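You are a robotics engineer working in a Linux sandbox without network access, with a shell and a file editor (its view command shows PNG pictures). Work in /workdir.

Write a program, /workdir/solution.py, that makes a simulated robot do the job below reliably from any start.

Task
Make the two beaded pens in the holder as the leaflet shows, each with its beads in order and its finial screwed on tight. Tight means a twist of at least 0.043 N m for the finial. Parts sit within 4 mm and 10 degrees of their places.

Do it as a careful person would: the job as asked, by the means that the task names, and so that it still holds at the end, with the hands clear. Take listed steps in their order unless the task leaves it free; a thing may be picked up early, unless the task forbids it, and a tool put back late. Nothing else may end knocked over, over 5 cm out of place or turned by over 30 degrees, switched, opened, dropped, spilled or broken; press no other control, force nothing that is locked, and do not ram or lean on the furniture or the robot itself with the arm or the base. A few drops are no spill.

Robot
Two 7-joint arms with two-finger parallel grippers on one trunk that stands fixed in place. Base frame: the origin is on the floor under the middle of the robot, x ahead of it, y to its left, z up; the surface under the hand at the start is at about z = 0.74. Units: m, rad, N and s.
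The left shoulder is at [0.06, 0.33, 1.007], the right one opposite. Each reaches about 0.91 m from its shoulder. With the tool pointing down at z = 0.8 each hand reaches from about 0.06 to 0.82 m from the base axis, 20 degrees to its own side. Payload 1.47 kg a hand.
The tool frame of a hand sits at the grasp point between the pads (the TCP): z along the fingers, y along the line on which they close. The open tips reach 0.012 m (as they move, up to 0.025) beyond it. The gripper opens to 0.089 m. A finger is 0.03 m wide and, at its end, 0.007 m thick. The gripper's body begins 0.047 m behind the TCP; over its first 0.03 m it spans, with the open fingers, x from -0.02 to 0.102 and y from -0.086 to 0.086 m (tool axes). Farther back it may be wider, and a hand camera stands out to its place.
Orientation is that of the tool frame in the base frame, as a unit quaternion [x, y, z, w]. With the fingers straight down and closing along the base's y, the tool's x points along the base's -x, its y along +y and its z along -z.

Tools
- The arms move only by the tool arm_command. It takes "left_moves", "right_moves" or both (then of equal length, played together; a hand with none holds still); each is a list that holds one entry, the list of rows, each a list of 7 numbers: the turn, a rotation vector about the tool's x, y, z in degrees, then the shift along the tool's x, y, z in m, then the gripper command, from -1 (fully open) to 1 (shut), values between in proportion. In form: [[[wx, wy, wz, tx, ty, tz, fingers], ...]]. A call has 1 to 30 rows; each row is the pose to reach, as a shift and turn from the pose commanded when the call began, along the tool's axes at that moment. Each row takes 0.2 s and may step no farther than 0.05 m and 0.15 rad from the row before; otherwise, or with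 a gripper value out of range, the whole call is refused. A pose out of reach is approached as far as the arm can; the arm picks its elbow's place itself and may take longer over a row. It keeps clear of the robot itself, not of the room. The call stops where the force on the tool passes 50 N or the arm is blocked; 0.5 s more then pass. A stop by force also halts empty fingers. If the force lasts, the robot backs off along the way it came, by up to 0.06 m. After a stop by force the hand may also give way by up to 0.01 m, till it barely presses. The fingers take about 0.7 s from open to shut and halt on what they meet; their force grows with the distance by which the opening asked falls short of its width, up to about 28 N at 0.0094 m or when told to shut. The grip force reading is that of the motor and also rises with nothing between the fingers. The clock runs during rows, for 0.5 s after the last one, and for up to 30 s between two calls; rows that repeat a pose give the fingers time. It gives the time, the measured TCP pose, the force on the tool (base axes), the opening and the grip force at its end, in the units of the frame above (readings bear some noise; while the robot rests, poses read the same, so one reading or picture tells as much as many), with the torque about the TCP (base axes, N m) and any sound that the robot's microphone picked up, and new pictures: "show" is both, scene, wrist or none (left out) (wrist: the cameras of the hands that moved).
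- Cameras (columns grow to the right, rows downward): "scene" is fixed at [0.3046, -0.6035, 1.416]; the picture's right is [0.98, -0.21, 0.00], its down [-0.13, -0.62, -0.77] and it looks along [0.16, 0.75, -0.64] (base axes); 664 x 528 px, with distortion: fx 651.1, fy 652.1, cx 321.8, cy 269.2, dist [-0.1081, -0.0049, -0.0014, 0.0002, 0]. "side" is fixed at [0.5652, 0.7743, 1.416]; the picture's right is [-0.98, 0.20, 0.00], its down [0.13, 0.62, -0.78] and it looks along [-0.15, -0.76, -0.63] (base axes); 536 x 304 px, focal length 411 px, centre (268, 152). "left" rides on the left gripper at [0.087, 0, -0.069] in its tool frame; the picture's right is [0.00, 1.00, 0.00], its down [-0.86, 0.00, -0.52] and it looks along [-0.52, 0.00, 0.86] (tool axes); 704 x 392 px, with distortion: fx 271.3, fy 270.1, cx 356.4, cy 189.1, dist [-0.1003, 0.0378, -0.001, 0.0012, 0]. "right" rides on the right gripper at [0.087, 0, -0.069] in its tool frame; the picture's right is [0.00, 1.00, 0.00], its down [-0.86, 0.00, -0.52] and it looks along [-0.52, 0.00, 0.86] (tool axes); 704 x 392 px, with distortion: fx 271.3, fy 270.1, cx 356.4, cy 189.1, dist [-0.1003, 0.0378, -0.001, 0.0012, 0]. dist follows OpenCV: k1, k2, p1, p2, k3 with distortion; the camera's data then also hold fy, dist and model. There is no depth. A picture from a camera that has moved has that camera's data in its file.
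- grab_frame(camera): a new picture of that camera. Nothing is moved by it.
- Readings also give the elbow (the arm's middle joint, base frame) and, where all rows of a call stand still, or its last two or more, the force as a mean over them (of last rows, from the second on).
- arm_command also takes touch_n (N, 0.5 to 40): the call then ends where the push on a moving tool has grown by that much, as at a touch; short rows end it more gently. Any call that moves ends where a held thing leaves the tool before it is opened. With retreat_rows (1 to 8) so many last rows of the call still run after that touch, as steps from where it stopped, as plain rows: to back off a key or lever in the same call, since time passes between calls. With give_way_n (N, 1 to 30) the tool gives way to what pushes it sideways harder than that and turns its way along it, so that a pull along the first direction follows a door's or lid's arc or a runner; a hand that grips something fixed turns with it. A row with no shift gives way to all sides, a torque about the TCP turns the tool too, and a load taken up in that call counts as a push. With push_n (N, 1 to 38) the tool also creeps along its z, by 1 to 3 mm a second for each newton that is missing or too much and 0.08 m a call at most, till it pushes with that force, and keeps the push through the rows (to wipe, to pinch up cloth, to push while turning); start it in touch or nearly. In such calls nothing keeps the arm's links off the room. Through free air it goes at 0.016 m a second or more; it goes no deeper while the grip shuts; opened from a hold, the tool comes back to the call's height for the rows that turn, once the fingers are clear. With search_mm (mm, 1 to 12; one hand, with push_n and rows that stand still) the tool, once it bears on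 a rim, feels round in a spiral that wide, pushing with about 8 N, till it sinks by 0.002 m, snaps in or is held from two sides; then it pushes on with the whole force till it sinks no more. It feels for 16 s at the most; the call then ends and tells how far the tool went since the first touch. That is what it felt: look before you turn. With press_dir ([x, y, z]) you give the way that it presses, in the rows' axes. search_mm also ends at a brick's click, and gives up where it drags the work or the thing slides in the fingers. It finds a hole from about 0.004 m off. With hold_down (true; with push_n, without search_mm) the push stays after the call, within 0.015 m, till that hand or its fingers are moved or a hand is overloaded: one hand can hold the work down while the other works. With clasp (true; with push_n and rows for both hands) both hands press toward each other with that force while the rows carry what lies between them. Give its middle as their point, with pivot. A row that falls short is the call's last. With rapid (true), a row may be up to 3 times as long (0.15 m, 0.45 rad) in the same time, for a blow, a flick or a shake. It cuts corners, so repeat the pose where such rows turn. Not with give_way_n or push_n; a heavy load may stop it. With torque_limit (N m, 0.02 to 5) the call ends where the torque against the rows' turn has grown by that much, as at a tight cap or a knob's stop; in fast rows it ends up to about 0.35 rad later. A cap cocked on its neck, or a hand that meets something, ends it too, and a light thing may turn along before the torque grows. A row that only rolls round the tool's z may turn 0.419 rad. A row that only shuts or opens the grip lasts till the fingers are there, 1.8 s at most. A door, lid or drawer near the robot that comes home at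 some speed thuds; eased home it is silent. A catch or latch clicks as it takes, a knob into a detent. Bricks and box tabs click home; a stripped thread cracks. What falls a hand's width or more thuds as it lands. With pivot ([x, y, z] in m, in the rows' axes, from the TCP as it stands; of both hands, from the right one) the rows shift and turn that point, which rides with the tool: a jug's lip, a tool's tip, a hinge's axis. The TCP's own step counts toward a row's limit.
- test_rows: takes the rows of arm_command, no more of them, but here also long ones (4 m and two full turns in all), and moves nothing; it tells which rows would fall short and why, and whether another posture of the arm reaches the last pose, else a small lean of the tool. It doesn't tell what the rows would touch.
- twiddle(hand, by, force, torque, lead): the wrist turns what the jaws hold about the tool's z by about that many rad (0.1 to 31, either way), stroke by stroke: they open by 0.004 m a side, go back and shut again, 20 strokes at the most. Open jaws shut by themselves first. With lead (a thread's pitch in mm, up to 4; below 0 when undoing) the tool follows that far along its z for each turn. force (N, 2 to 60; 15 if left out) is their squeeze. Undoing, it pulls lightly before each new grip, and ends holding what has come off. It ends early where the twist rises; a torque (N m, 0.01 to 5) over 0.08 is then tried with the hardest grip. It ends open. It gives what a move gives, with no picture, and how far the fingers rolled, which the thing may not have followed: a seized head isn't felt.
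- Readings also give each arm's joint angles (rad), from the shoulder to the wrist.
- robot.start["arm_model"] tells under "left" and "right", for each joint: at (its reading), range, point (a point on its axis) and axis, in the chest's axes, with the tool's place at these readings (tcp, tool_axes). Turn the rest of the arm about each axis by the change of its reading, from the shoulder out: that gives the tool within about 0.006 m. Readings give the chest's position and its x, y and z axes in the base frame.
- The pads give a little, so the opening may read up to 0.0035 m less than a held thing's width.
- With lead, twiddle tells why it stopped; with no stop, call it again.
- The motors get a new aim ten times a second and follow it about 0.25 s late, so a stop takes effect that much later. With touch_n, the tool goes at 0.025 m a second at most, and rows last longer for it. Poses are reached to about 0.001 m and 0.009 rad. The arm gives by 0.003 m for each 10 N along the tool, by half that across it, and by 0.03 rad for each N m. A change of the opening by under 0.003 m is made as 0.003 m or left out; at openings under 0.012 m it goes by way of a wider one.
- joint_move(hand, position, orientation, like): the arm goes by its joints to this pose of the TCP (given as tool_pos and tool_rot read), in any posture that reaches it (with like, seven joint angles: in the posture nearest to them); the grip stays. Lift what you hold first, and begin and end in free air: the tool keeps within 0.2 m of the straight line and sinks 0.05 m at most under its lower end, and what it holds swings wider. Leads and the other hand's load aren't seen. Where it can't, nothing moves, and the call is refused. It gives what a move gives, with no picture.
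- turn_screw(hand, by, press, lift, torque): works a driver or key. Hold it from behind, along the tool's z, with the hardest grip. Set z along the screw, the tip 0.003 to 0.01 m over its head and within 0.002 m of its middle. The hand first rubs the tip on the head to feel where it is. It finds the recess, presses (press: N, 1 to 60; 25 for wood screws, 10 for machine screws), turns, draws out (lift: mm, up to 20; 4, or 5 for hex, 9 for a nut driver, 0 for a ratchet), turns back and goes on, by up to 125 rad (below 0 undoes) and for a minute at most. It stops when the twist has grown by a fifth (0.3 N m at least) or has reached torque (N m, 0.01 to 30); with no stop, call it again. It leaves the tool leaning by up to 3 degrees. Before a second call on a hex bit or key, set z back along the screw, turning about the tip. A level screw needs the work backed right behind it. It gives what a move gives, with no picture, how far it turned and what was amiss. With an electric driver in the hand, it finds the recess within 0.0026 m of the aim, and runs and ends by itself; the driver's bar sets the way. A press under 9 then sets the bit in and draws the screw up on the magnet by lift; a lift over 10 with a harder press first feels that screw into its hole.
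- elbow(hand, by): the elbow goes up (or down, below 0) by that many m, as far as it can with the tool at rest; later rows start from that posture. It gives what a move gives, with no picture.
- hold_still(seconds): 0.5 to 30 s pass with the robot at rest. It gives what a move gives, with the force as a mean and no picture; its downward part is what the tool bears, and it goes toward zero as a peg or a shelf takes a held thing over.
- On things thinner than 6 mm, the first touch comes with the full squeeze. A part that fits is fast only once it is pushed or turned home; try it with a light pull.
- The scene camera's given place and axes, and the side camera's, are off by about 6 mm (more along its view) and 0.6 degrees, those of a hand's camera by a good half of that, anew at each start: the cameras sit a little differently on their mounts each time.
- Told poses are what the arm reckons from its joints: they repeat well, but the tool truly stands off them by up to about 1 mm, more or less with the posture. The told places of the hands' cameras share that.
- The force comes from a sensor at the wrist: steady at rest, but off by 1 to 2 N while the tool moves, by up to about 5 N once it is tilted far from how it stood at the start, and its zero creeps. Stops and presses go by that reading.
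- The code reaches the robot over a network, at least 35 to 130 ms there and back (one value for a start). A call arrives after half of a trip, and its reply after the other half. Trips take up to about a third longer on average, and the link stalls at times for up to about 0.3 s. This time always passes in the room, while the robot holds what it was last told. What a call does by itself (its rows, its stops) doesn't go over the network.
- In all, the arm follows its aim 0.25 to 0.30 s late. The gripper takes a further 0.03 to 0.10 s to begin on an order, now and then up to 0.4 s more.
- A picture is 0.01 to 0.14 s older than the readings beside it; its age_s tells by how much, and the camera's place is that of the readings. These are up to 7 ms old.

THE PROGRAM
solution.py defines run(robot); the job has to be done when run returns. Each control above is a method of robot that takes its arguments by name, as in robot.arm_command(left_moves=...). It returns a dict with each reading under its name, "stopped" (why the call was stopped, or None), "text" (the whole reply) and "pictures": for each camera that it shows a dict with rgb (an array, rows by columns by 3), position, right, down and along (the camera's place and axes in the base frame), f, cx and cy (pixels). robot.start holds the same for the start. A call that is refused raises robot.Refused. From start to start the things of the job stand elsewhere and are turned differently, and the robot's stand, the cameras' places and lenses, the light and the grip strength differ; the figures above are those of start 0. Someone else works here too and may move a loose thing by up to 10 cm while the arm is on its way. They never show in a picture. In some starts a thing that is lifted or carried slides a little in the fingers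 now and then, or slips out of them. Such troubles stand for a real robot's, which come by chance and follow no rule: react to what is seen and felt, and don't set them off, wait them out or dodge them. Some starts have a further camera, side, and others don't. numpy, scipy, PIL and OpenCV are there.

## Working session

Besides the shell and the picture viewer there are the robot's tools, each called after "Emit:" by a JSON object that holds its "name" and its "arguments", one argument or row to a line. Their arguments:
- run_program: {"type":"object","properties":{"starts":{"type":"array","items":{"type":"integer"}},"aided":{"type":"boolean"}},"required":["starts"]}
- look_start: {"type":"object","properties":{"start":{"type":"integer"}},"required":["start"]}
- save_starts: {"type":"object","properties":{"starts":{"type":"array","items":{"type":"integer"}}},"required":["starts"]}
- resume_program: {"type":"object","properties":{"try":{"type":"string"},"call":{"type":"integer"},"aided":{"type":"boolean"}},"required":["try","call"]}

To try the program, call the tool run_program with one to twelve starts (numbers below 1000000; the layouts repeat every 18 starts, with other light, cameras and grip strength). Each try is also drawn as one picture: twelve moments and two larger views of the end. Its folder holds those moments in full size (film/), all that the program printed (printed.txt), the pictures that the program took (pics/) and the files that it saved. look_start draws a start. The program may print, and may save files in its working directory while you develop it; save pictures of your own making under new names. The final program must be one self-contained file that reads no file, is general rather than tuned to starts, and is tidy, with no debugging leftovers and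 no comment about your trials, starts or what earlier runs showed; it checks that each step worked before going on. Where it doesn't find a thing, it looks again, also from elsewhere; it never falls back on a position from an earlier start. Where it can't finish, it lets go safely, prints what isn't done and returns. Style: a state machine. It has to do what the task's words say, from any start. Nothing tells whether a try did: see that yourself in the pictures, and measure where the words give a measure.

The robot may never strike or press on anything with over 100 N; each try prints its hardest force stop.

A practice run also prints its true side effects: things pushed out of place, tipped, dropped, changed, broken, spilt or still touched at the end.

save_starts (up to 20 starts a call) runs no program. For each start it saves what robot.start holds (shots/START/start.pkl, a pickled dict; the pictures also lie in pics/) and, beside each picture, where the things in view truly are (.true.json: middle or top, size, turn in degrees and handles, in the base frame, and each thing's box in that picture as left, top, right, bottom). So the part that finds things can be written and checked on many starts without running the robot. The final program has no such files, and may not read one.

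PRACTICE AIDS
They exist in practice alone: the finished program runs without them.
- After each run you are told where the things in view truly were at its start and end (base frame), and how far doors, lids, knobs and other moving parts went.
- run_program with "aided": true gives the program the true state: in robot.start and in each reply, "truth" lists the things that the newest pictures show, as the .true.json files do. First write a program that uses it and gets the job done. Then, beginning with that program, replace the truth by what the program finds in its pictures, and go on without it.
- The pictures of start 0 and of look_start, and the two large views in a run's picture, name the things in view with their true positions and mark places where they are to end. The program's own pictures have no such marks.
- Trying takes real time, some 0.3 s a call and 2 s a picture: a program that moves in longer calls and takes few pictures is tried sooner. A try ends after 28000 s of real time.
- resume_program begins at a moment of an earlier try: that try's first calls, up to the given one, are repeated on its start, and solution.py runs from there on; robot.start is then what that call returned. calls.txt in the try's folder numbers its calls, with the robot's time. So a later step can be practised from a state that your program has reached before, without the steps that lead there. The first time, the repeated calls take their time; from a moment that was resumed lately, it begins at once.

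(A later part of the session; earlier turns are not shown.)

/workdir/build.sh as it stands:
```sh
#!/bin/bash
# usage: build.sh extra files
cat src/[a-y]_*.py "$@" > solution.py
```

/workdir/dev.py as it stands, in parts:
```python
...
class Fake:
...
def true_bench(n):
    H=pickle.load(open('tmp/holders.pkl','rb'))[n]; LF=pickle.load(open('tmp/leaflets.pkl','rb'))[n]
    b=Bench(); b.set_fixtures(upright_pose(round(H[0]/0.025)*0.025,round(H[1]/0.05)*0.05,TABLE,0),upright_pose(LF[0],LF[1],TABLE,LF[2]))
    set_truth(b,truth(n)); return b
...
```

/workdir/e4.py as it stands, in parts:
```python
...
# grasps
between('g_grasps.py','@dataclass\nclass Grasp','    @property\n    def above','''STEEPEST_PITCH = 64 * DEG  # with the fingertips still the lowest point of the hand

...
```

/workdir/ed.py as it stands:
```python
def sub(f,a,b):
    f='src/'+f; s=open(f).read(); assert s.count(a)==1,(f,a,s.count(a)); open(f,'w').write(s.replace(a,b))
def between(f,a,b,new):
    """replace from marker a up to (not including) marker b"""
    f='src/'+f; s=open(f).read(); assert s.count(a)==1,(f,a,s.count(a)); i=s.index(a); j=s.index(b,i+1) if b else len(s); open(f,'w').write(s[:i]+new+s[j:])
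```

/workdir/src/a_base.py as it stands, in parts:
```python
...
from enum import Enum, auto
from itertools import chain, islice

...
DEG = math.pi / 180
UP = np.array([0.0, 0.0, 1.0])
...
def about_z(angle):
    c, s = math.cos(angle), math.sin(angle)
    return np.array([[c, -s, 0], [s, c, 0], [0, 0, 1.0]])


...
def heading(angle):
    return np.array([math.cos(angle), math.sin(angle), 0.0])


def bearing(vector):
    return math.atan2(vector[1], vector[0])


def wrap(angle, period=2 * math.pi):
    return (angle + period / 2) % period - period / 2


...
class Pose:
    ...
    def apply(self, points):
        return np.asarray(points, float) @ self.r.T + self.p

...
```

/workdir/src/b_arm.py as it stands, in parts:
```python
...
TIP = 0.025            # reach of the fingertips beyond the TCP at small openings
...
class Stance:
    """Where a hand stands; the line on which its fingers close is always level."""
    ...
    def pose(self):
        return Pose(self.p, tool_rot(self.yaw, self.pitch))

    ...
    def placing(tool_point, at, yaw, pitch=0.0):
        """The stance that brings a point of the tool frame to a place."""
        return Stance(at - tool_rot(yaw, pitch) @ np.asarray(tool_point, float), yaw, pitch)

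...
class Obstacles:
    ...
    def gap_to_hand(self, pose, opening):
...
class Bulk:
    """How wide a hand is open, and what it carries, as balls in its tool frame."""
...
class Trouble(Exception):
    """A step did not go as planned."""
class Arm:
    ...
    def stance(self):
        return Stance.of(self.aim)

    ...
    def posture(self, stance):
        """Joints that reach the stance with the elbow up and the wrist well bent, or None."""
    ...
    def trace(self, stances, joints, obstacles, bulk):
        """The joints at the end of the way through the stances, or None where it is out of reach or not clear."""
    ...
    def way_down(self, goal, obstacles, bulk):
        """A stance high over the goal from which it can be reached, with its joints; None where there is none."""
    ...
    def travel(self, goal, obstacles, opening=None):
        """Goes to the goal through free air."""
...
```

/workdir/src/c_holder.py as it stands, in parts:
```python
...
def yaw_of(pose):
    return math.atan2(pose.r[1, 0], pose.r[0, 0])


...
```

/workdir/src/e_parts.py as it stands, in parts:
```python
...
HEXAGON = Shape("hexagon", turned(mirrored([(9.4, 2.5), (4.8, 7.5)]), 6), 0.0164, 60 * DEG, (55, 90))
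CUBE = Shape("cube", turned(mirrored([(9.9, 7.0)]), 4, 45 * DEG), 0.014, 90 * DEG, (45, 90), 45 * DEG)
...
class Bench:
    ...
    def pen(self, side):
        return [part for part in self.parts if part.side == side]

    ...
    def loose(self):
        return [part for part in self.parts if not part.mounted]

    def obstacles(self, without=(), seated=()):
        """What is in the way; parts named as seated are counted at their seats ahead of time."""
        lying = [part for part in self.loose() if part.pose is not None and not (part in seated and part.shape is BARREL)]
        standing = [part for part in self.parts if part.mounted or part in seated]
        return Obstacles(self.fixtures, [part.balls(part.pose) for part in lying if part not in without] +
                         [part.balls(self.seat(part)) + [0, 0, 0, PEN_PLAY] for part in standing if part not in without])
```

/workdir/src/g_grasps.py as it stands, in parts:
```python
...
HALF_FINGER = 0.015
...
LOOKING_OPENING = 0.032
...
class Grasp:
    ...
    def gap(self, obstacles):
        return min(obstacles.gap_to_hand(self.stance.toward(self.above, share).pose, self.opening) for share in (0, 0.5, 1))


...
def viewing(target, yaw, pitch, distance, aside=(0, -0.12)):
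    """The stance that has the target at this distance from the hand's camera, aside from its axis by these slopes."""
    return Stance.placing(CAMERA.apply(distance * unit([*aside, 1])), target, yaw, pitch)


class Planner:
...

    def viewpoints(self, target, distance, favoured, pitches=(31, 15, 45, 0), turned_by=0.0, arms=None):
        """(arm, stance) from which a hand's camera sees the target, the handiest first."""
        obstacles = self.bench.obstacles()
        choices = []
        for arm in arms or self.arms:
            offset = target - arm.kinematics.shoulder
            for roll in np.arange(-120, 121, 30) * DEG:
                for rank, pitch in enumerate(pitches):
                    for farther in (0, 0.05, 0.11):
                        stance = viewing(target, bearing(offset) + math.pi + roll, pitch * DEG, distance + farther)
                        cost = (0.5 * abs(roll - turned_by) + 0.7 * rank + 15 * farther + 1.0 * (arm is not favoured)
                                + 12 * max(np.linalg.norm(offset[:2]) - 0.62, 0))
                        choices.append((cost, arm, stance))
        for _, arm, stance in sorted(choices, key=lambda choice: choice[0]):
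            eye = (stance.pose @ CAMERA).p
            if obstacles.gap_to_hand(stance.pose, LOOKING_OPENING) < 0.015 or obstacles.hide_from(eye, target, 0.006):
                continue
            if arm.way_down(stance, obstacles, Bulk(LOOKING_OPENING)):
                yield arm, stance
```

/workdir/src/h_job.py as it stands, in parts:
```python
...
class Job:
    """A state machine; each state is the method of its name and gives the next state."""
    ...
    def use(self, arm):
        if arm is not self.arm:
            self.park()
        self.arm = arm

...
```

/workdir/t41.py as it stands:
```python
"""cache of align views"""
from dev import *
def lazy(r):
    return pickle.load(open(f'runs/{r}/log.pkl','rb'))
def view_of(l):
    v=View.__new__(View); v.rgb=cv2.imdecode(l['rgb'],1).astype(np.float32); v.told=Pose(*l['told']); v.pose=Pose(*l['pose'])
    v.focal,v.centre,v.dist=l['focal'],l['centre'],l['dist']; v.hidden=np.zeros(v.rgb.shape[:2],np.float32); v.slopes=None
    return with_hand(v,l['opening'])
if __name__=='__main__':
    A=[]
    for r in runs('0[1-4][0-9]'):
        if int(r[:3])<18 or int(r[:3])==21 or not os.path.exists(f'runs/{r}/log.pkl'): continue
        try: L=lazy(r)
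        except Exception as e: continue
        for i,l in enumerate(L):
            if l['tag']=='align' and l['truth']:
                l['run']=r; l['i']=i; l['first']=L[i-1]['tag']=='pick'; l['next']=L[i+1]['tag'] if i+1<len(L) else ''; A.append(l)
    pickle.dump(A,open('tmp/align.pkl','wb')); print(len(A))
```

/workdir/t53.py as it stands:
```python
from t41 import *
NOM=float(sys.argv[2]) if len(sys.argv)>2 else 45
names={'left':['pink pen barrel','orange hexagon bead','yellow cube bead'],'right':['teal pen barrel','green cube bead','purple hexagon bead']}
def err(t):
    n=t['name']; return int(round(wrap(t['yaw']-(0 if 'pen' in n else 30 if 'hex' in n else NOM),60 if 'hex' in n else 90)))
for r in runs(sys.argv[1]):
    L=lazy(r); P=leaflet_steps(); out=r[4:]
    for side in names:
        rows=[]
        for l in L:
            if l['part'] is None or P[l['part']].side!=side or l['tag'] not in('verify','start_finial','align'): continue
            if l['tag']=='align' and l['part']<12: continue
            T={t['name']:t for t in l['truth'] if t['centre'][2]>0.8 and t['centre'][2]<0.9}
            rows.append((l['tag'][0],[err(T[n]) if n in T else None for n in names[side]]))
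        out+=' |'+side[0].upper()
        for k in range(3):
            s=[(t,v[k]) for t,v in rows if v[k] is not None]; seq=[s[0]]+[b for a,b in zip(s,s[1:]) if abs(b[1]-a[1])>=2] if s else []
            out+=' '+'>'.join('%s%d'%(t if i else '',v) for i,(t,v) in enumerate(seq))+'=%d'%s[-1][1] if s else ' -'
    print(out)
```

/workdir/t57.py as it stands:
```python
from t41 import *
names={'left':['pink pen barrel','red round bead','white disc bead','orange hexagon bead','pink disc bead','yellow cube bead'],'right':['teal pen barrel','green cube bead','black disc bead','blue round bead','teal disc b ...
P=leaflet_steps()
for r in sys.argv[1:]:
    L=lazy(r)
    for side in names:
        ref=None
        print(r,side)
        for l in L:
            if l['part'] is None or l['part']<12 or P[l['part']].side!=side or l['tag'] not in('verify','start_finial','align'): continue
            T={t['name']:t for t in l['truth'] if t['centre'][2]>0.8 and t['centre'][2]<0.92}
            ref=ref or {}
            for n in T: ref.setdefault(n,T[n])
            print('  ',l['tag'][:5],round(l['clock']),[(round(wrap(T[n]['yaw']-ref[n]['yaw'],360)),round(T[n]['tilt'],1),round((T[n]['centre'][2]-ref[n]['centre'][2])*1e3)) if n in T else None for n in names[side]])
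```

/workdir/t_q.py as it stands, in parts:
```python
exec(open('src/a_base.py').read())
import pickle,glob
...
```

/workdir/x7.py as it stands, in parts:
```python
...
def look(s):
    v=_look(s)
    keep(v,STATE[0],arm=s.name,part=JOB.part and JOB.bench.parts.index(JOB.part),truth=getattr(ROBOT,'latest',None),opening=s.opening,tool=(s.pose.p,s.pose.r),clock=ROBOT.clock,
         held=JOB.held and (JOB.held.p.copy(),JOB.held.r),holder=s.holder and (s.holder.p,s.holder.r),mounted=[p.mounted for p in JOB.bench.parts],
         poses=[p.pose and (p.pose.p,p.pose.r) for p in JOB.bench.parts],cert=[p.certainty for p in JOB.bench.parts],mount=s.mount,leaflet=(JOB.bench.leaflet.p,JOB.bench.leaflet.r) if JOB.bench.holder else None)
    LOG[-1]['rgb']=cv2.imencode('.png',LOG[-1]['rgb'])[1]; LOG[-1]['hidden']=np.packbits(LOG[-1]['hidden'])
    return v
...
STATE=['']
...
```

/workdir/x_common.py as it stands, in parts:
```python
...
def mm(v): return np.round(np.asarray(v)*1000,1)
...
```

View /workdir/tmp/a.png

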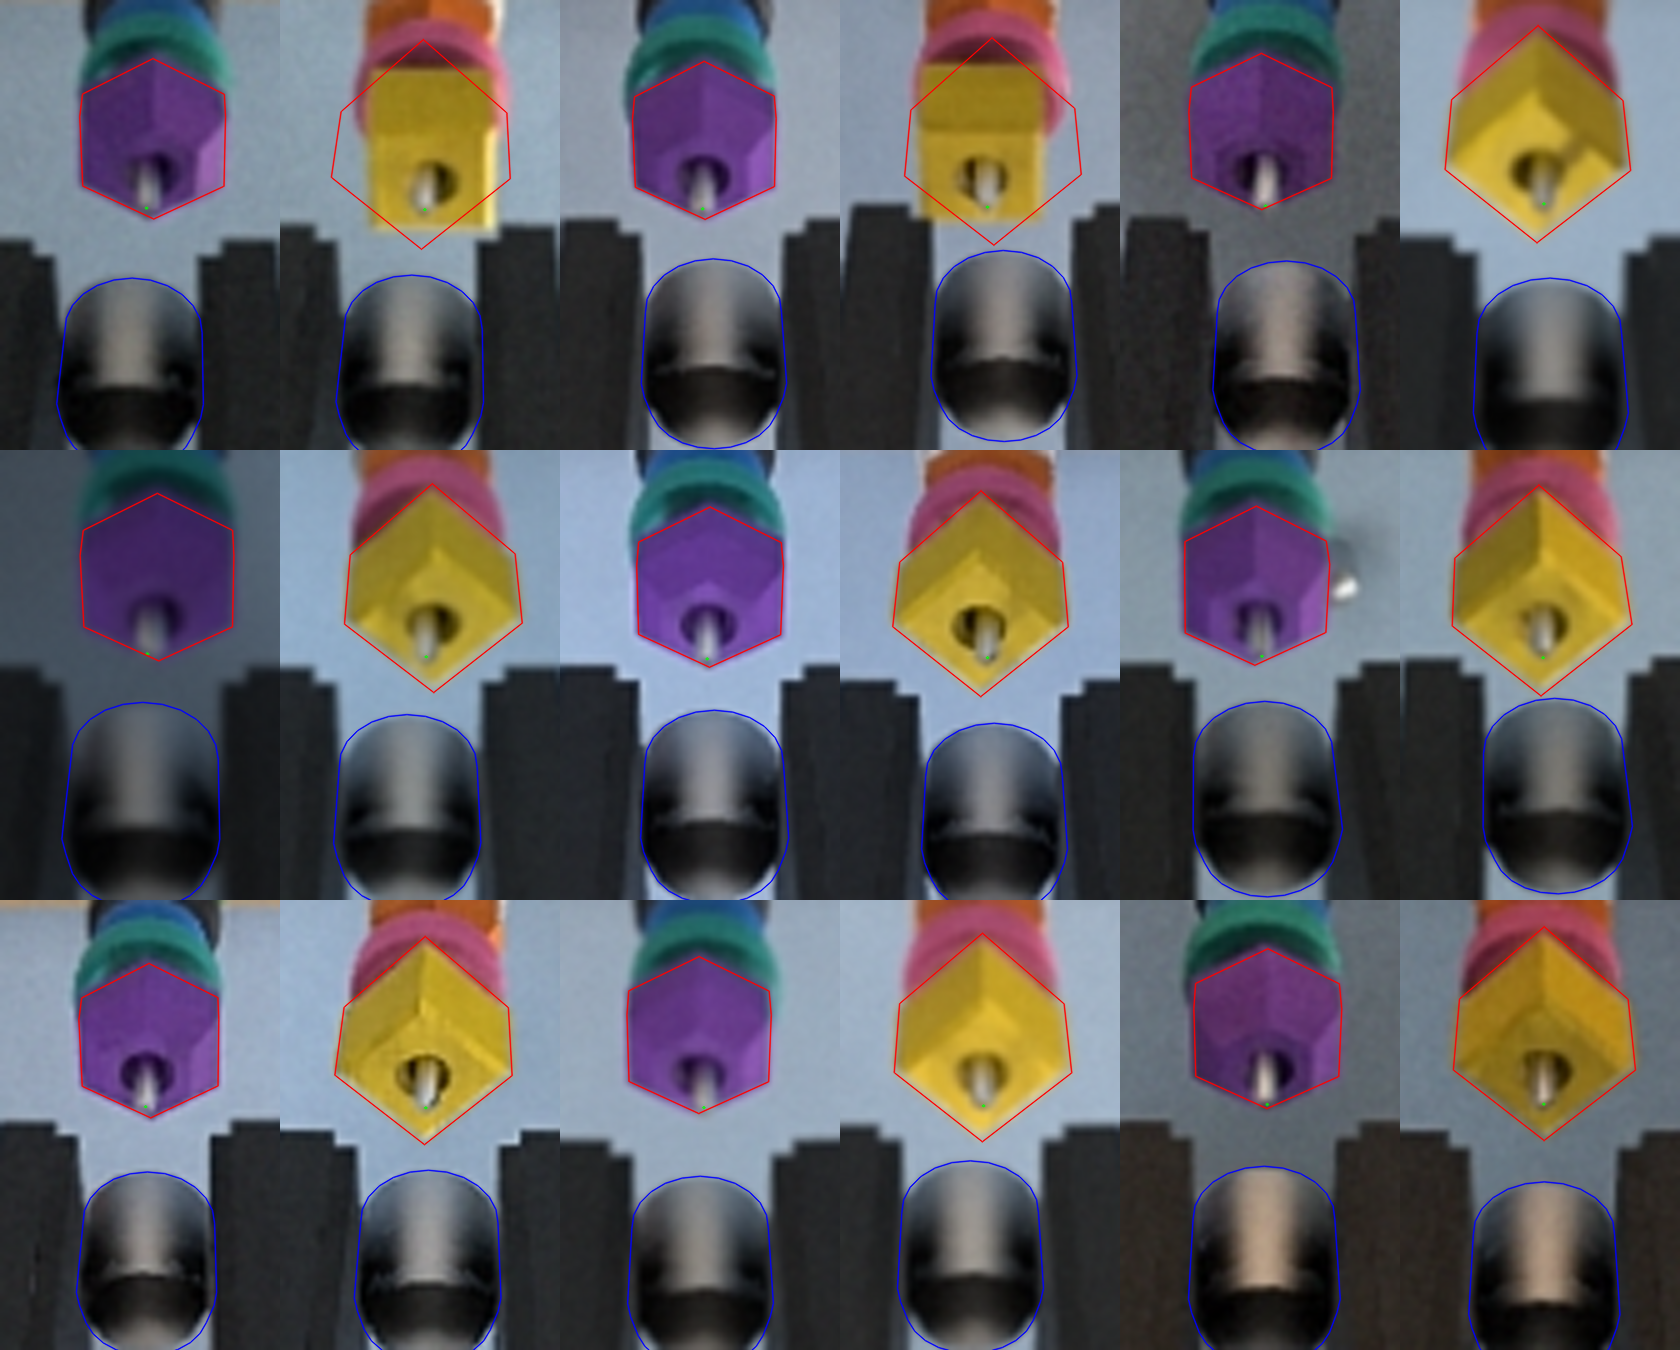

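```bash
cd /workdir && cat > x15.py <<'E'

_fin=Job.finish
def finish(J):
    b=J.bench
    if not b.loose():
        STATE[0]='side'; mid=b.holder.apply(UP*0.117); s=''
        for arm in sorted(J.arms,key=lambda a:a is not J.arm):
            J.use(arm); facing=bearing(mid-arm.kinematics.shoulder)
            for pitch,rolls in((-28,(35,55,75,95)),(-42,(75,55,35))):
                for roll in rolls:
                    st=viewing(mid,facing-arm.side*roll*DEG,pitch*DEG,0.14,(0,-0.25))
                    if b.obstacles().gap_to_hand(st.pose,LOOKING_OPENING)>0.012 and arm.way_down(st,b.obstacles(),Bulk(LOOKING_OPENING)):
                        arm.travel(st,b.obstacles(),LOOKING_OPENING); arm.look(); s+='+'
                    else: s+='-'
            s+=' '
        print(s)
    return _fin(J)
Job.finish=finish
E
./build.sh x_common.py x7.py x15.py
```

```text
(no output)
```

Emit:
{"name": "run_program", "arguments": {
  "starts": [117,109,119,120,121,122,123,124],
  "aided": true
}}

```text
start 117: the program ran to its end; ended at 905 s after 361 calls; force stops 0; side effects: none; picture: runs/038_start117/film.png
truly, at the start (base frame, m): pink pen barrel middle [0.562, 0.207, 0.745], turned -57.0 degrees; red round bead middle [0.682, 0.043, 0.747], turned -139.0 degrees; white disc bead middle [0.618, 0.092, 0.744], turned 69.0 degrees; orange hexagon bead middle [0.639, 0.293, 0.747], turned -90.0 degrees; pink disc bead middle [0.384, -0.091, 0.744], turned -34.0 degrees; yellow cube bead middle [0.726, -0.071, 0.747], turned 167.0 degrees; teal pen barrel middle [0.567, -0.202, 0.745], turned 85.0 degrees; green cube bead middle [0.479, 0.1, 0.747], turned 2.0 degrees; black disc bead middle [0.495, -0.161, 0.744], turned -165.0 degrees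; blue round bead middle [0.724, -0.153, 0.747], turned 41.0 degrees; teal disc bead middle [0.458, -0.228, 0.744], turned 78.0 degrees; purple hexagon bead middle [0.457, 0.059, 0.747], turned -155.0 degrees; finial middle [0.737, -0.026, 0.748], turned -140.0 degrees; finial middle [0.38, -0.001, 0.748], turned 52.0 degrees
truly, at the end (base frame, m): pink pen barrel middle [0.575, 0.04, 0.82], turned 87.0 degrees; red round bead middle [0.575, 0.041, 0.835], turned -112.0 degrees; white disc bead middle [0.575, 0.041, 0.846], turned 84.0 degrees; orange hexagon bead middle [0.575, 0.041, 0.857], turned -92.0 degrees; pink disc bead middle [0.575, 0.041, 0.869], turned -63.0 degrees; yellow cube bead middle [0.575, 0.041, 0.88], turned -91.0 degrees; teal pen barrel middle [0.575, -0.039, 0.82], turned -1.0 degrees; green cube bead middle [0.576, -0.039, 0.835], turned -5.0 degrees; black disc bead middle [0.575, -0.039, 0.846], turned -128.0 degrees; blue round bead middle [0.575, -0.039, 0.857], turned -10.0 degrees; teal disc bead middle [0.576, -0.039, 0.868], turned 54.0 degrees; purple hexagon bead middle [0.576, -0.039, 0.879], turned 142.0 degrees; finial middle [0.575, -0.039, 0.895], turned -109.0 degrees; finial middle [0.574, 0.041, 0.895], turned 5.0 degrees
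---++-- ---++-- |Both pens are made.

start 109: the program ran to its end; ended at 928 s after 364 calls; force stops 0; side effects: none; picture: runs/038_start109/film.png
truly, at the start (base frame, m): pink pen barrel middle [0.584, 0.16, 0.745], turned -63.0 degrees; red round bead middle [0.694, -0.146, 0.747], turned -58.0 degrees; white disc bead middle [0.38, -0.005, 0.744], turned -42.0 degrees; orange hexagon bead middle [0.633, 0.052, 0.747], turned 42.0 degrees; pink disc bead middle [0.583, -0.167, 0.744], turned -121.0 degrees; yellow cube bead middle [0.476, -0.147, 0.747], turned 3.0 degrees; teal pen barrel middle [0.513, -0.246, 0.745], turned 109.0 degrees; green cube bead middle [0.469, 0.215, 0.747], turned -150.0 degrees; black disc bead middle [0.661, -0.057, 0.744], turned 127.0 degrees; blue round bead middle [0.681, 0.231, 0.747], turned 119.0 degrees; teal disc bead middle [0.617, -0.239, 0.744], turned -74.0 degrees; purple hexagon bead middle [0.464, 0.095, 0.747], turned 153.0 degrees; finial middle [0.517, 0.081, 0.748], turned -89.0 degrees; finial middle [0.585, -0.074, 0.748], turned -83.0 degrees; leaflet middle [0.828, -0.02, 0.873], turned -92.0 degrees
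truly, at the end (base frame, m): pink pen barrel middle [0.525, -0.01, 0.82], turned -94.0 degrees; red round bead middle [0.525, -0.01, 0.835], turned 110.0 degrees; white disc bead middle [0.525, -0.01, 0.846], turned -95.0 degrees; orange hexagon bead middle [0.525, -0.01, 0.857], turned 85.0 degrees; pink disc bead middle [0.525, -0.01, 0.869], turned -134.0 degrees; yellow cube bead middle [0.525, -0.01, 0.88], turned 83.0 degrees; teal pen barrel middle [0.525, -0.09, 0.82], turned -1.0 degrees; green cube bead middle [0.524, -0.09, 0.835], turned 177.0 degrees; black disc bead middle [0.524, -0.089, 0.846], turned 50.0 degrees; blue round bead middle [0.524, -0.089, 0.857], turned 100.0 degrees; teal disc bead middle [0.524, -0.089, 0.868], turned -94.0 degrees; purple hexagon bead middle [0.524, -0.089, 0.879], turned 85.0 degrees; finial middle [0.525, -0.01, 0.895], turned -156.0 degrees; finial middle [0.524, -0.09, 0.895], turned -99.0 degrees
miss 0 finialL not take on the rod|miss 1 finialL not take on the rod|---++-- ----+-- |Both pens are made.

start 119: the program ran to its end; ended at 887 s after 365 calls; force stops 0; side effects: none; picture: runs/038_start119/film.png
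truly, at the start (base frame, m): pink pen barrel middle [0.578, 0.047, 0.745], turned -58.0 degrees; red round bead middle [0.444, 0.086, 0.747], turned -144.0 degrees; white disc bead middle [0.709, -0.405, 0.744], turned 176.0 degrees; orange hexagon bead middle [0.604, 0.207, 0.747], turned 158.0 degrees; pink disc bead middle [0.549, -0.058, 0.744], turned 138.0 degrees; yellow cube bead middle [0.749, -0.204, 0.747], turned -14.0 degrees; teal pen barrel middle [0.638, -0.314, 0.745], turned 121.0 degrees; green cube bead middle [0.715, 0.048, 0.747], turned 76.0 degrees; black disc bead middle [0.56, -0.166, 0.744], turned 68.0 degrees; blue round bead middle [0.658, 0.017, 0.747], turned -35.0 degrees; teal disc bead middle [0.782, -0.342, 0.744], turned -113.0 degrees; purple hexagon bead middle [0.495, -0.145, 0.747], turned 80.0 degrees; finial middle [0.571, -0.112, 0.748], turned 90.0 degrees; finial middle [0.539, -0.212, 0.748], turned 158.0 degrees
truly, at the end (base frame, m): pink pen barrel middle [0.625, -0.11, 0.82], turned 88.0 degrees; red round bead middle [0.624, -0.11, 0.835], turned 156.0 degrees; white disc bead middle [0.624, -0.11, 0.846], turned 156.0 degrees; orange hexagon bead middle [0.624, -0.11, 0.857], turned 70.0 degrees; pink disc bead middle [0.624, -0.11, 0.869], turned 105.0 degrees; yellow cube bead middle [0.624, -0.111, 0.88], turned -21.0 degrees; teal pen barrel middle [0.625, -0.19, 0.82], turned 87.0 degrees; green cube bead middle [0.624, -0.19, 0.835], turned 86.0 degrees; black disc bead middle [0.624, -0.19, 0.846], turned 49.0 degrees; blue round bead middle [0.624, -0.19, 0.857], turned -66.0 degrees; teal disc bead middle [0.625, -0.19, 0.868], turned -120.0 degrees; purple hexagon bead middle [0.625, -0.19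, 0.879], turned 25.0 degrees; finial middle [0.625, -0.111, 0.895], turned 59.0 degrees; finial middle [0.625, -0.19, 0.895], turned -175.0 degrees
---+++- ------- |Both pens are made.

start 120: the program ran to its end; ended at 884 s after 351 calls; force stops 0; side effects: none; picture: runs/038_start120/film.png
truly, at the start (base frame, m): pink pen barrel middle [0.376, 0.144, 0.745], turned -76.0 degrees; red round bead middle [0.644, 0.058, 0.747], turned -105.0 degrees; white disc bead middle [0.65, -0.069, 0.744], turned 31.0 degrees; orange hexagon bead middle [0.487, 0.259, 0.747], turned 143.0 degrees; pink disc bead middle [0.586, -0.053, 0.744], turned 18.0 degrees; yellow cube bead middle [0.643, -0.226, 0.747], turned -134.0 degrees; teal pen barrel middle [0.468, -0.189, 0.745], turned 93.0 degrees; green cube bead middle [0.589, -0.014, 0.747], turned 88.0 degrees; black disc bead middle [0.36, -0.198, 0.744], turned 49.0 degrees; blue round bead middle [0.594, -0.104, 0.747], turned -85.0 degrees; teal disc bead middle [0.659, 0.012, 0.744], turned -79.0 degrees; purple hexagon bead middle [0.602, 0.237, 0.747], turned -110.0 degrees; finial middle [0.373, 0.32, 0.748], turned -126.0 degrees; finial middle [0.35, -0.081, 0.748], turned 110.0 degrees
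truly, at the end (base frame, m): pink pen barrel middle [0.525, 0.04, 0.82], turned -4.0 degrees; red round bead middle [0.525, 0.04, 0.835], turned -80.0 degrees; white disc bead middle [0.525, 0.04, 0.846], turned -3.0 degrees; orange hexagon bead middle [0.525, 0.04, 0.857], turned 145.0 degrees; pink disc bead middle [0.525, 0.04, 0.869], turned 2.0 degrees; yellow cube bead middle [0.524, 0.04, 0.88], turned -94.0 degrees; teal pen barrel middle [0.525, -0.04, 0.82], turned -4.0 degrees; green cube bead middle [0.525, -0.041, 0.835], turned -94.0 degrees; black disc bead middle [0.525, -0.04, 0.846], turned 107.0 degrees; blue round bead middle [0.525, -0.04, 0.857], turned -99.0 degrees; teal disc bead middle [0.525, -0.04, 0.868], turned -56.0 degrees; purple hexagon bead middle [0.525, -0.04, 0.879], turned -94.0 degrees; finial middle [0.525, -0.04, 0.895], turned -129.0 degrees; finial middle [0.525, 0.04, 0.895], turned 166.0 degrees
mv teal discR [ 2. -3.] 0.78 locate|miss 0 purple hexagonR not go onto the rod|miss 0 yellow cubeL es down beside the rod|miss 1 yellow cubeL not go onto the rod|----+-- ----+-- |Both pens are made.

start 121: the program ran to its end; ended at 918 s after 359 calls; force stops 0; side effects: none; picture: runs/038_start121/film.png
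truly, at the start (base frame, m): pink pen barrel middle [0.632, 0.058, 0.745], turned -121.0 degrees; red round bead middle [0.695, -0.063, 0.747], turned 156.0 degrees; white disc bead middle [0.681, -0.332, 0.744], turned -24.0 degrees; orange hexagon bead middle [0.522, 0.004, 0.747], turned -44.0 degrees; pink disc bead middle [0.783, -0.351, 0.744], turned 47.0 degrees; yellow cube bead middle [0.465, -0.282, 0.747], turned 100.0 degrees; teal pen barrel middle [0.536, -0.329, 0.745], turned 102.0 degrees; green cube bead middle [0.682, 0.19, 0.747], turned -59.0 degrees; black disc bead middle [0.709, -0.22, 0.744], turned -134.0 degrees; blue round bead middle [0.619, 0.152, 0.747], turned 68.0 degrees; teal disc bead middle [0.713, -0.433, 0.744], turned 54.0 degrees; purple hexagon bead middle [0.424, -0.157, 0.747], turned 95.0 degrees; finial middle [0.587, -0.289, 0.748], turned -127.0 degrees; finial middle [0.626, -0.076, 0.748], turned -22.0 degrees
truly, at the end (base frame, m): pink pen barrel middle [0.575, -0.11, 0.82], turned -92.0 degrees; red round bead middle [0.575, -0.11, 0.835], turned 86.0 degrees; white disc bead middle [0.575, -0.111, 0.846], turned -26.0 degrees; orange hexagon bead middle [0.575, -0.111, 0.857], turned -96.0 degrees; pink disc bead middle [0.575, -0.111, 0.869], turned 44.0 degrees; yellow cube bead middle [0.575, -0.11, 0.88], turned 175.0 degrees; teal pen barrel middle [0.575, -0.19, 0.82], turned 86.0 degrees; green cube bead middle [0.575, -0.191, 0.835], turned -92.0 degrees; black disc bead middle [0.575, -0.19, 0.846], turned -152.0 degrees; blue round bead middle [0.575, -0.19, 0.857], turned 23.0 degrees; teal disc bead middle [0.575, -0.19, 0.868], turned 68.0 degrees; purple hexagon bead middle [0.575, -0.19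, 0.879], turned 89.0 degrees; finial middle [0.575, -0.11, 0.895], turned -173.0 degrees; finial middle [0.575, -0.19, 0.895], turned -55.0 degrees
---+++- ------- |Both pens are made.

start 122: the program ran to its end; ended at 838 s after 325 calls; force stops 0; side effects: none; picture: runs/038_start122/film.png
truly, at the start (base frame, m): pink pen barrel middle [0.471, 0.254, 0.745], turned -91.0 degrees; red round bead middle [0.637, 0.265, 0.747], turned -83.0 degrees; white disc bead middle [0.453, 0.099, 0.744], turned -177.0 degrees; orange hexagon bead middle [0.585, -0.028, 0.747], turned 138.0 degrees; pink disc bead middle [0.336, 0.048, 0.744], turned 128.0 degrees; yellow cube bead middle [0.628, -0.029, 0.747], turned 37.0 degrees; teal pen barrel middle [0.489, -0.095, 0.745], turned 121.0 degrees; green cube bead middle [0.568, 0.231, 0.747], turned -133.0 degrees; black disc bead middle [0.622, 0.026, 0.744], turned -149.0 degrees; blue round bead middle [0.647, -0.155, 0.747], turned 78.0 degrees; teal disc bead middle [0.599, -0.147, 0.744], turned -24.0 degrees; purple hexagon bead middle [0.574, 0.314, 0.747], turned 19.0 degrees; finial middle [0.582, 0.052, 0.748], turned -151.0 degrees; finial middle [0.532, 0.173, 0.748], turned -147.0 degrees
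truly, at the end (base frame, m): pink pen barrel middle [0.525, 0.09, 0.82], turned -1.0 degrees; red round bead middle [0.524, 0.091, 0.835], turned -128.0 degrees; white disc bead middle [0.524, 0.091, 0.846], turned 154.0 degrees; orange hexagon bead middle [0.523, 0.09, 0.857], turned 89.0 degrees; pink disc bead middle [0.524, 0.091, 0.869], turned 67.0 degrees; yellow cube bead middle [0.523, 0.091, 0.88], turned 0.0 degrees; teal pen barrel middle [0.525, 0.01, 0.82], turned -2.0 degrees; green cube bead middle [0.525, 0.01, 0.835], turned -178.0 degrees; black disc bead middle [0.526, 0.01, 0.846], turned -120.0 degrees; blue round bead middle [0.526, 0.01, 0.857], turned 49.0 degrees; teal disc bead middle [0.526, 0.01, 0.868], turned -37.0 degrees; purple hexagon bead middle [0.526, 0.01, 0.879], turned 33.0 degrees; finial middle [0.524, 0.09, 0.895], turned 26.0 degrees; finial middle [0.526, 0.01, 0.895], turned -89.0 degrees
---++-- ----+-- |Both pens are made.

start 123: the program ran to its end; ended at 873 s after 337 calls; force stops 0; side effects: none; picture: runs/038_start123/film.png
truly, at the start (base frame, m): pink pen barrel middle [0.571, 0.22, 0.745], turned -65.0 degrees; red round bead middle [0.317, 0.1, 0.747], turned -179.0 degrees; white disc bead middle [0.432, 0.046, 0.744], turned -93.0 degrees; orange hexagon bead middle [0.672, 0.054, 0.747], turned 177.0 degrees; pink disc bead middle [0.674, -0.204, 0.744], turned -92.0 degrees; yellow cube bead middle [0.336, -0.267, 0.747], turned -108.0 degrees; teal pen barrel middle [0.355, -0.133, 0.745], turned 102.0 degrees; green cube bead middle [0.691, 0.198, 0.747], turned -146.0 degrees; black disc bead middle [0.619, -0.247, 0.744], turned 153.0 degrees; blue round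 bead middle [0.651, 0.257, 0.747], turned 82.0 degrees; teal disc bead middle [0.591, -0.021, 0.744], turned 129.0 degrees; purple hexagon bead middle [0.31, 0.136, 0.747], turned 25.0 degrees; finial middle [0.569, 0.104, 0.748], turned -64.0 degrees; finial middle [0.438, -0.081, 0.748], turned 119.0 degrees
truly, at the end (base frame, m): pink pen barrel middle [0.525, 0.04, 0.82], turned -2.0 degrees; red round bead middle [0.525, 0.04, 0.835], turned -106.0 degrees; white disc bead middle [0.526, 0.04, 0.846], turned -140.0 degrees; orange hexagon bead middle [0.526, 0.039, 0.857], turned -94.0 degrees; pink disc bead middle [0.526, 0.04, 0.869], turned -110.0 degrees; yellow cube bead middle [0.526, 0.039, 0.88], turned -92.0 degrees; teal pen barrel middle [0.525, -0.04, 0.82], turned -1.0 degrees; green cube bead middle [0.526, -0.04, 0.835], turned -90.0 degrees; black disc bead middle [0.526, -0.04, 0.846], turned 137.0 degrees; blue round bead middle [0.526, -0.04, 0.857], turned 65.0 degrees; teal disc bead middle [0.526, -0.04, 0.868], turned 160.0 degrees; purple hexagon bead middle [0.526, -0.04, 0.879], turned -44.0 degrees; finial middle [0.526, -0.04, 0.895], turned 22.0 degrees; finial middle [0.526, 0.039, 0.895], turned 148.0 degrees
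mv green cubeR [4. 0.] 0.8 locate|----+-- ----+-- |Both pens are made.

start 124: the program ran to its end; ended at 855 s after 349 calls; force stops 0; side effects: none; picture: runs/038_start124/film.png
truly, at the start (base frame, m): pink pen barrel middle [0.472, 0.104, 0.745], turned -73.0 degrees; red round bead middle [0.474, 0.002, 0.747], turned 102.0 degrees; white disc bead middle [0.401, -0.159, 0.744], turned -51.0 degrees; orange hexagon bead middle [0.588, 0.04, 0.747], turned 69.0 degrees; pink disc bead middle [0.525, -0.282, 0.744], turned 99.0 degrees; yellow cube bead middle [0.414, -0.242, 0.747], turned 140.0 degrees; teal pen barrel middle [0.531, -0.387, 0.745], turned 85.0 degrees; green cube bead middle [0.593, -0.075, 0.747], turned 5.0 degrees; black disc bead middle [0.459, -0.188, 0.744], turned 67.0 degrees; blue round bead middle [0.652, -0.147, 0.747], turned -12.0 degrees; teal disc bead middle [0.682, -0.073, 0.744], turned -39.0 degrees; purple hexagon bead middle [0.685, 0.186, 0.747], turned -112.0 degrees; finial middle [0.383, -0.027, 0.748], turned 118.0 degrees; finial middle [0.602, -0.356, 0.748], turned -144.0 degrees
truly, at the end (base frame, m): pink pen barrel middle [0.525, -0.11, 0.82], turned -2.0 degrees; red round bead middle [0.526, -0.109, 0.835], turned 51.0 degrees; white disc bead middle [0.525, -0.109, 0.846], turned -88.0 degrees; orange hexagon bead middle [0.525, -0.11, 0.857], turned 26.0 degrees; pink disc bead middle [0.525, -0.109, 0.869], turned 50.0 degrees; yellow cube bead middle [0.525, -0.109, 0.88], turned 86.0 degrees; teal pen barrel middle [0.525, -0.19, 0.82], turned -2.0 degrees; green cube bead middle [0.526, -0.191, 0.835], turned -4.0 degrees; black disc bead middle [0.526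, -0.19, 0.846], turned 64.0 degrees; blue round bead middle [0.526, -0.19, 0.857], turned -57.0 degrees; teal disc bead middle [0.526, -0.19, 0.868], turned 165.0 degrees; purple hexagon bead middle [0.526, -0.19, 0.879], turned -154.0 degrees; finial middle [0.525, -0.109, 0.895], turned 70.0 degrees; finial middle [0.526, -0.19, 0.895], turned -146.0 degrees
slid purple hexagonR [-1.9 0. -2. ]|---+++- ------- |Both pens are made.
```

```bash
cd /workdir && timeout 550 python t53.py '038' 0 2>&1 | tail -20; python t57.py 038_start119 038_start123; grep -A8 "# start_finial" runs/038_start119/out.txt | cut -c1-150;  grep -A8 "# start_finial" runs/038_start123/out.txt | cut -c1-150
```

```text
start109 |L 0>s-3=-4 0>s-4>v-5=-5 -2>s-6=-7 |R 0=-1 0>s-3=-3 0>s-5=-5
start117 |L 0>v-3=-3 0>v-2=-2 0>v-1=-1 |R 1=-1 0>s-4=-5 0>s-7=-8
start119 |L 0>v-2=-2 0>s-17>v-20=-20 -1>s-19>v-21=-21 |R 0>s-2=-3 0>s-2>v-4=-4 -1>v-5=-5
start120 |L 0>v-4=-4 0>v-5=-5 0>s-2>v-4=-4 |R 0>v-4=-4 -1>v-4=-4 -1>v-4=-4
start121 |L 0=-2 0>s-4>v-6=-6 1>s-3>v-5=-5 |R 0>s-3>v-4=-4 0>v-2=-2 0>v-1=-1
start122 |L 0=-1 -1=-1 0=0 |R 0=-2 1>s4>v2=2 0>s4=3
start123 |L 0>s-2=-2 0>s-3=-4 1>s-1=-2 |R 0=-1 0=0 0>s-12>v-14=-14
start124 |L 1=-2 0>s-3=-4 0>s-4=-4 |R 1=-2 0>v-4=-4 -1>v-4=-4
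038_start119 left
   align 696 [(0, 1, 0), (0, 1, 0), (0, 1, 0), (0, 1, 0), (0, 1, 0), (0, 1, 0)]
   start 702 [(0, 1, 0), (-11, 1, 0), (-15, 1, 0), (-16, 1, 0), (-16, 1, 0), (-18, 1, 0)]
   start 703 [(0, 2, 14), (-11, 2, 14), (-14, 1, 14), (-15, 1, 14), (-16, 1, 14), (-18, 1, 14)]
   verif 875 [(-2, 0, 0), (-12, 0, 0), (-18, 0, 0), (-19, 0, 0), (-19, 0, 0), (-20, 0, 0)]
038_start119 right
   align 508 [(0, 0, 0), (0, 0, 0), (0, 0, 0), (0, 0, 0), (0, 0, 0), (0, 0, 0)]
   start 513 [(-2, 1, 0), (-2, 1, 0), (-2, 1, 0), (-2, 1, 0), (-2, 1, 0), (-1, 1, 0)]
   start 515 [(-2, 1, 14), (-2, 1, 14), (-2, 1, 14), (-1, 1, 14), (-2, 1, 14), (-1, 1, 15)]
   verif 680 [(-3, 0, 0), (-4, 0, 0), (-4, 0, 0), (-3, 0, 0), (-4, 0, 0), (-4, 0, 0)]
038_start123 left
   align 691 [(0, 1, 0), (0, 1, 0), (0, 1, 0), (0, 1, 0), (0, 1, 0), (0, 1, 0)]
   start 697 [(-2, 1, 0), (-3, 1, 0), (-2, 1, 0), (-2, 1, 0), (-3, 1, 0), (-2, 1, 0)]
   start 698 [(-1, 1, 14), (-2, 1, 14), (-2, 1, 14), (-2, 1, 14), (-2, 1, 14), (-2, 1, 14)]
   verif 857 [(-2, 0, 0), (-3, 0, 0), (-3, 0, 0), (-3, 0, 0), (-3, 0, 0), (-3, 0, 0)]
038_start123 right
   align 510 [(0, 1, 0), (0, 1, 0), (0, 1, 0), (0, 1, 0), (0, 1, 0), (0, 1, 0)]
   start 515 [(-1, 1, 0), (1, 1, 0), (1, 1, 0), (1, 1, 0), (1, 1, 0), (-12, 1, 0)]
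   start 517 [(0, 1, 14), (1, 1, 15), (1, 1, 15), (1, 1, 15), (2, 1, 15), (-12, 1, 15)]
   verif 675 [(-1, 1, 0), (0, 1, 0), (0, 1, 0), (0, 1, 0), (0, 1, 0), (-14, 1, 0)]
# start_finial chrome finial (right pen) right 508 pic 79 call 315
#  move [0.5 0.1 3.6] [ 0.4 -0.1 -0.3] [0.02 0.06 0.  ] True 3.5
#  move [ 0.7  0.3 -1.1] [ 0.6 -0.5  0.2] [0.08 0.08 0.01] False 3.5
#  move [ 0.5  0.2 -1.2] [ 0.2 -0.7 -0.1] [0.04 0.21 0.01] True 3.5
#  move [ 0.7  0.3 13.2] [ 0.3 -0.3 -0.6] [ 0.01  0.06 -0.01] True 3.5
#  move [0.1 0.1 2.1] [ 0.3 -0.3 -0.5] [0.03 0.1  0.  ] True 3.5
#  move [ 0.4  0.5 -1.1] [ 0.2 -0.2 -0.2] [0.02 0.08 0.  ] True 3.5
# tighten chrome finial (right pen) right 518 pic 81 call 323
#  twist 15.2 False None 20.7 [-0.08, -0.06, 0.01]
--
# start_finial chrome finial (left pen) right 696 pic 85 call 341
#  move [0.  0.2 2.6] [ 0.2 -0.2  0. ] [0.04 0.04 0.02] True 3.5
#  move [ 0.3 -0.3 -1.7] [-0.5  0.1  0.5] [ 0.05  0.02 -0.01] False 3.5
#  move [ 0.9  0.6 -1.8] [-0.7 -0.4  0.2] [0.01 0.1  0.01] True 3.5
#  move [ 0.6  0.3 12.3] [ 0.6 -0.2 -0.4] [0.01 0.11 0.  ] True 3.5
#  move [0.3 0.4 1.8] [-0.2 -0.3  1.1] [0.03 0.06 0.01] True 3.5
#  move [ 0.9  0.  -1.3] [-0.3 -0.2  1.3] [0.03 0.04 0.  ] True 3.5
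# tighten chrome finial (left pen) right 706 pic 87 call 349
#  twist 15.2 False None 19.6 [-0.05, -0.08, 0.0]
# start_finial chrome finial (right pen) left 510 pic 73 call 287
#  move [-0.3 -0.2  4.1] [ 0.2  0.  -0.5] [-0.    0.02 -0.02] True 3.5
#  move [0.1 0.  0.4] [ 0.6 -0.5  0.2] [-0.    0.07 -0.01] False 3.5
#  move [-0.7 -0.1  0.2] [ 0.6  0.1 -0.1] [-0.01 -0.01  0.01] True 3.5
#  move [-0.4 -0.6 14.9] [ 0.4 -0.2 -0.4] [ 0.02  0.01 -0.01] True 3.5
#  move [-0.2  0.3  3. ] [0.9 0.3 0.2] [0.04 0.01 0.  ] True 3.5
#  move [-0.5 -0.2  0.1] [ 0.6 -0.1  0.5] [0.05 0.03 0.  ] False 3.5
# tighten chrome finial (right pen) left 520 pic 75 call 295
#  twist 15.2 False None 19.6 [-0.03, -0.05, 0.0]
--
# start_finial chrome finial (left pen) left 691 pic 79 call 313
#  move [0.6 0.4 2.8] [-0.2  0.2 -0.3] [-0.03 -0.02 -0.02] True 3.5
#  move [0.  0.7 0.4] [ 0.3 -0.3  0.4] [-0.05  0.05 -0.01] False 3.5
#  move [-0.1 -0.2  0.3] [ 0.8  0.  -0.6] [ 0.02  0.02 -0.01] True 3.5
#  move [-0.4 -0.1 14.3] [ 0.3 -0.2 -0.6] [ 0.04  0.05 -0.02] True 3.5
#  move [-0.4 -0.1  3.1] [ 0.7  0.  -0.4] [ 0.01  0.07 -0.01] True 3.5
#  move [-0.3 -0.1  0.4] [0.2 0.1 0.4] [-0.01  0.01 -0.01] True 3.5
# tighten chrome finial (left pen) left 701 pic 81 call 321
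#  twist 15.2 False None 19.6 [0.0, 0.0, -0.01]
```

```bash
cd /workdir && cat > e1.py <<'E'
from ed import *
sub('g_grasps.py','''    def viewpoints(''','''    def way_to_turn(self, part, pose, yaw, favoured):
        """A grasp of a bead on its rod by a corner of the pads alone, and the stance that then sets it at a yaw."""
        around, choices = self.bench.obstacles(without=self.bench.pen(part.side)), []
        for arm, pitch, flat in product(self.arms, (45, -45, 38, -38), np.arange(0, 2 * math.pi - 0.01, part.shape.period)):
            corner = [math.copysign(HALF_FINGER, pitch), 0, TIP]
            first, last = (Stance.placing(corner, pose.p - math.copysign(0.003, pitch) * heading(angle), angle, pitch * DEG)
                           for angle in (yaw_of(pose) + flat, yaw_of(pose) + flat + wrap(yaw - yaw_of(pose))))
            cost = abs(arm.roll(first)) + (arm is not favoured) + 45 - abs(pitch)
            choices.append((cost, *(Grasp(arm, stance, part.shape.width + 0.012, 0.05) for stance in (first, last))))
        for _, first, last in sorted(choices, key=lambda choice: choice[0]):
            arm, bulk = first.arm, Bulk(first.opening)
            if min(first.gap(around), last.gap(around)) > 0.005 and arm.way_down(first.above, self.bench.obstacles(), bulk):
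                if arm.trace([first.above, first.stance, last.stance, last.above], arm.posture(first.above), around, bulk) is not None:
                    return first, last
        raise Trouble("there is no way to turn it")

    def viewpoints(''')
sub('a_base.py','import chain, islice','import chain, islice, product')
E
python e1.py; cat > t69.py <<'E'
from dev import *
for n in range(18):
    b=true_bench(n); R=Fake(n); arms=[Arm(R,'left'),Arm(R,'right')]; P=Planner(b,arms)
    for p in b.parts: p.mounted=True
    s='%d %s '%(n,mm(b.holder.p[:2]))
    for p in b.parts:
        if p.shape in(CUBE,HEXAGON):
            for sp in(-25,10,25):
                seat=b.seat(p)
                try:
                    f,l=P.way_to_turn(p,Pose(seat.p,about_z(sp*DEG)@seat.r),yaw_of(seat),arms[1]); s+=' %s%d/%d'%(f.arm.name[0],round(f.stance.yaw/DEG),round(f.stance.pitch/DEG))
                except Trouble: s+=' NONE'
            s+=' |'
    for side in('left','right'):
        for arm in arms:
            t=b.seat(b.pen(side)[3]).p; facing=bearing(t-arm.kinematics.shoulder)+math.pi
            s+=' '+''.join('+' if b.obstacles().gap_to_hand(st.pose,0.045)>0.008 and arm.way_down(st,b.obstacles(),Bulk(0.045)) else '-' for r in range(-140,141,20) for st in [viewing(t,facing+r*DEG,-10*DEG,0.17,(0,0.3))])
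    print(s)
E
timeout 550 python t69.py
```

```text
0 [525.  50.]  r290/45 r145/-45 l70/-45 | r155/45 r190/45 l85/45 | r275/45 r190/45 r265/45 | l110/45 r145/45 r160/45 | ++--+--++++++++ +---++---++++++ +++++++++++--+- +++++++---+--++
1 [525. -50.]  r290/45 r235/45 r250/45 | r155/45 r190/45 r145/45 | r155/45 r250/45 r145/-45 | r290/-45 r145/45 r160/45 | ++--+--++++++++ -+--+++++++++++ ++++++---++---+ ++++++++--+--++
2 [ 525. -100.]  r110/-45 r235/45 r160/-45 | r155/45 r130/45 r145/45 | r155/45 r250/45 r145/-45 | r290/-45 r145/45 r160/45 | ++------+++++++ -+--+++++++++++ ++++-------+--+ ++++++++--+---+
3 [525. -50.]  r290/45 r235/45 r250/45 | r155/45 r190/45 r145/45 | r155/45 r250/45 r145/-45 | r290/-45 r145/45 r160/45 | ++--+--++++++++ -+--+++++++++++ ++++++---++---+ ++++++++--+--++
4 [575. -50.]  r290/45 r235/45 r250/45 | r155/45 r130/45 r145/45 | r155/45 r250/45 r265/45 | r290/-45 r145/45 r160/45 | ++--+---+++++++ -+--+++++++++++ ++++----------- ++++++++--+--++
5 [525.  50.]  r290/45 r145/-45 l70/-45 | r155/45 r190/45 l85/45 | r275/45 r190/45 r265/45 | l110/45 r145/45 r160/45 | ++--+--++++++++ +---++---++++++ +++++++++++--+- +++++++---+--++
6 [ 525. -150.]  r110/-45 r235/45 r160/-45 | r155/45 r130/45 r145/45 | r155/45 r250/45 r145/-45 | r290/-45 r145/45 r160/45 | ++--------+++++ -+--+++++++++++ +++-----------+ ++++++++---+--+
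7 [525.   0.]  r290/45 r235/45 r250/45 | r155/45 r190/45 r145/45 | r155/45 r250/45 r265/45 | l110/45 r145/45 r160/45 | ++--+--++++++++ -+--+++++++++++ +++++++++++--+- ++++++++--+--++
8 [575.   0.]  r290/45 r235/45 r250/38 | r155/45 r190/45 r145/45 | r155/45 r250/45 r265/45 | l110/45 r145/45 r160/45 | ++--+--++++++++ -+--+-----+++++ +++++-----+--+- ++++++++--+--++
9 [575.   0.]  r290/45 r235/45 r250/38 | r155/45 r190/45 r145/45 | r155/45 r250/45 r265/45 | l110/45 r145/45 r160/45 | ++--+--++++++++ -+--+-----+++++ +++++-----+--+- ++++++++--+--++
10 [ 625. -100.]  NONE r235/45 r250/45 | r155/45 r130/45 r145/45 | r155/45 r250/45 r265/45 | r290/-45 r145/45 r160/45 | ++----------+++ -+--++---++++++ ++------------- ++++++++---+--+
11 [ 625. -150.]  NONE r235/45 r250/45 | r155/45 r130/45 r145/45 | r215/45 r250/45 r265/45 | r290/-45 r145/45 r160/45 | ++----------+++ -+---++++++++++ +-------------+ +++++++++--+--+
12 [525.   0.]  r290/45 r235/45 r250/45 | r155/45 r190/45 r145/45 | r155/45 r250/45 r265/45 | l110/45 r145/45 r160/45 | ++--+--++++++++ -+--+++++++++++ +++++++++++--+- ++++++++--+--++
13 [ 575. -150.]  r110/-45 r235/45 r250/45 | r155/45 r130/45 r145/45 | r155/45 r250/45 r265/45 | r290/-45 r145/45 r160/45 | ++---------++++ -+---++++++++++ ++------------+ +++++++++--+--+
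14 [525.  50.]  r290/45 r145/-45 l70/-45 | r155/45 r190/45 l85/45 | r275/45 r190/45 r265/45 | l110/45 r145/45 r160/45 | ++--+--++++++++ +---++---++++++ +++++++++++--+- +++++++---+--++
15 [525.   0.]  r290/45 r235/45 r250/45 | r155/45 r190/45 r145/45 | r155/45 r250/45 r265/45 | l110/45 r145/45 r160/45 | ++--+--++++++++ -+--+++++++++++ +++++++++++--+- ++++++++--+--++
16 [ 525. -150.]  r110/-45 r235/45 r160/-45 | r155/45 r130/45 r145/45 | r155/45 r250/45 r145/-45 | r290/-45 r145/45 r160/45 | ++--------+++++ -+--+++++++++++ +++-----------+ ++++++++---+--+
17 [625.   0.]  l200/45 l55/-45 r250/38 | r155/45 l190/45 l85/45 | r155/45 r250/45 r265/45 | l110/45 r145/45 r160/45 | ++--+-----+++++ -+---------++++ ++++---------+- +++++-----+--++
```

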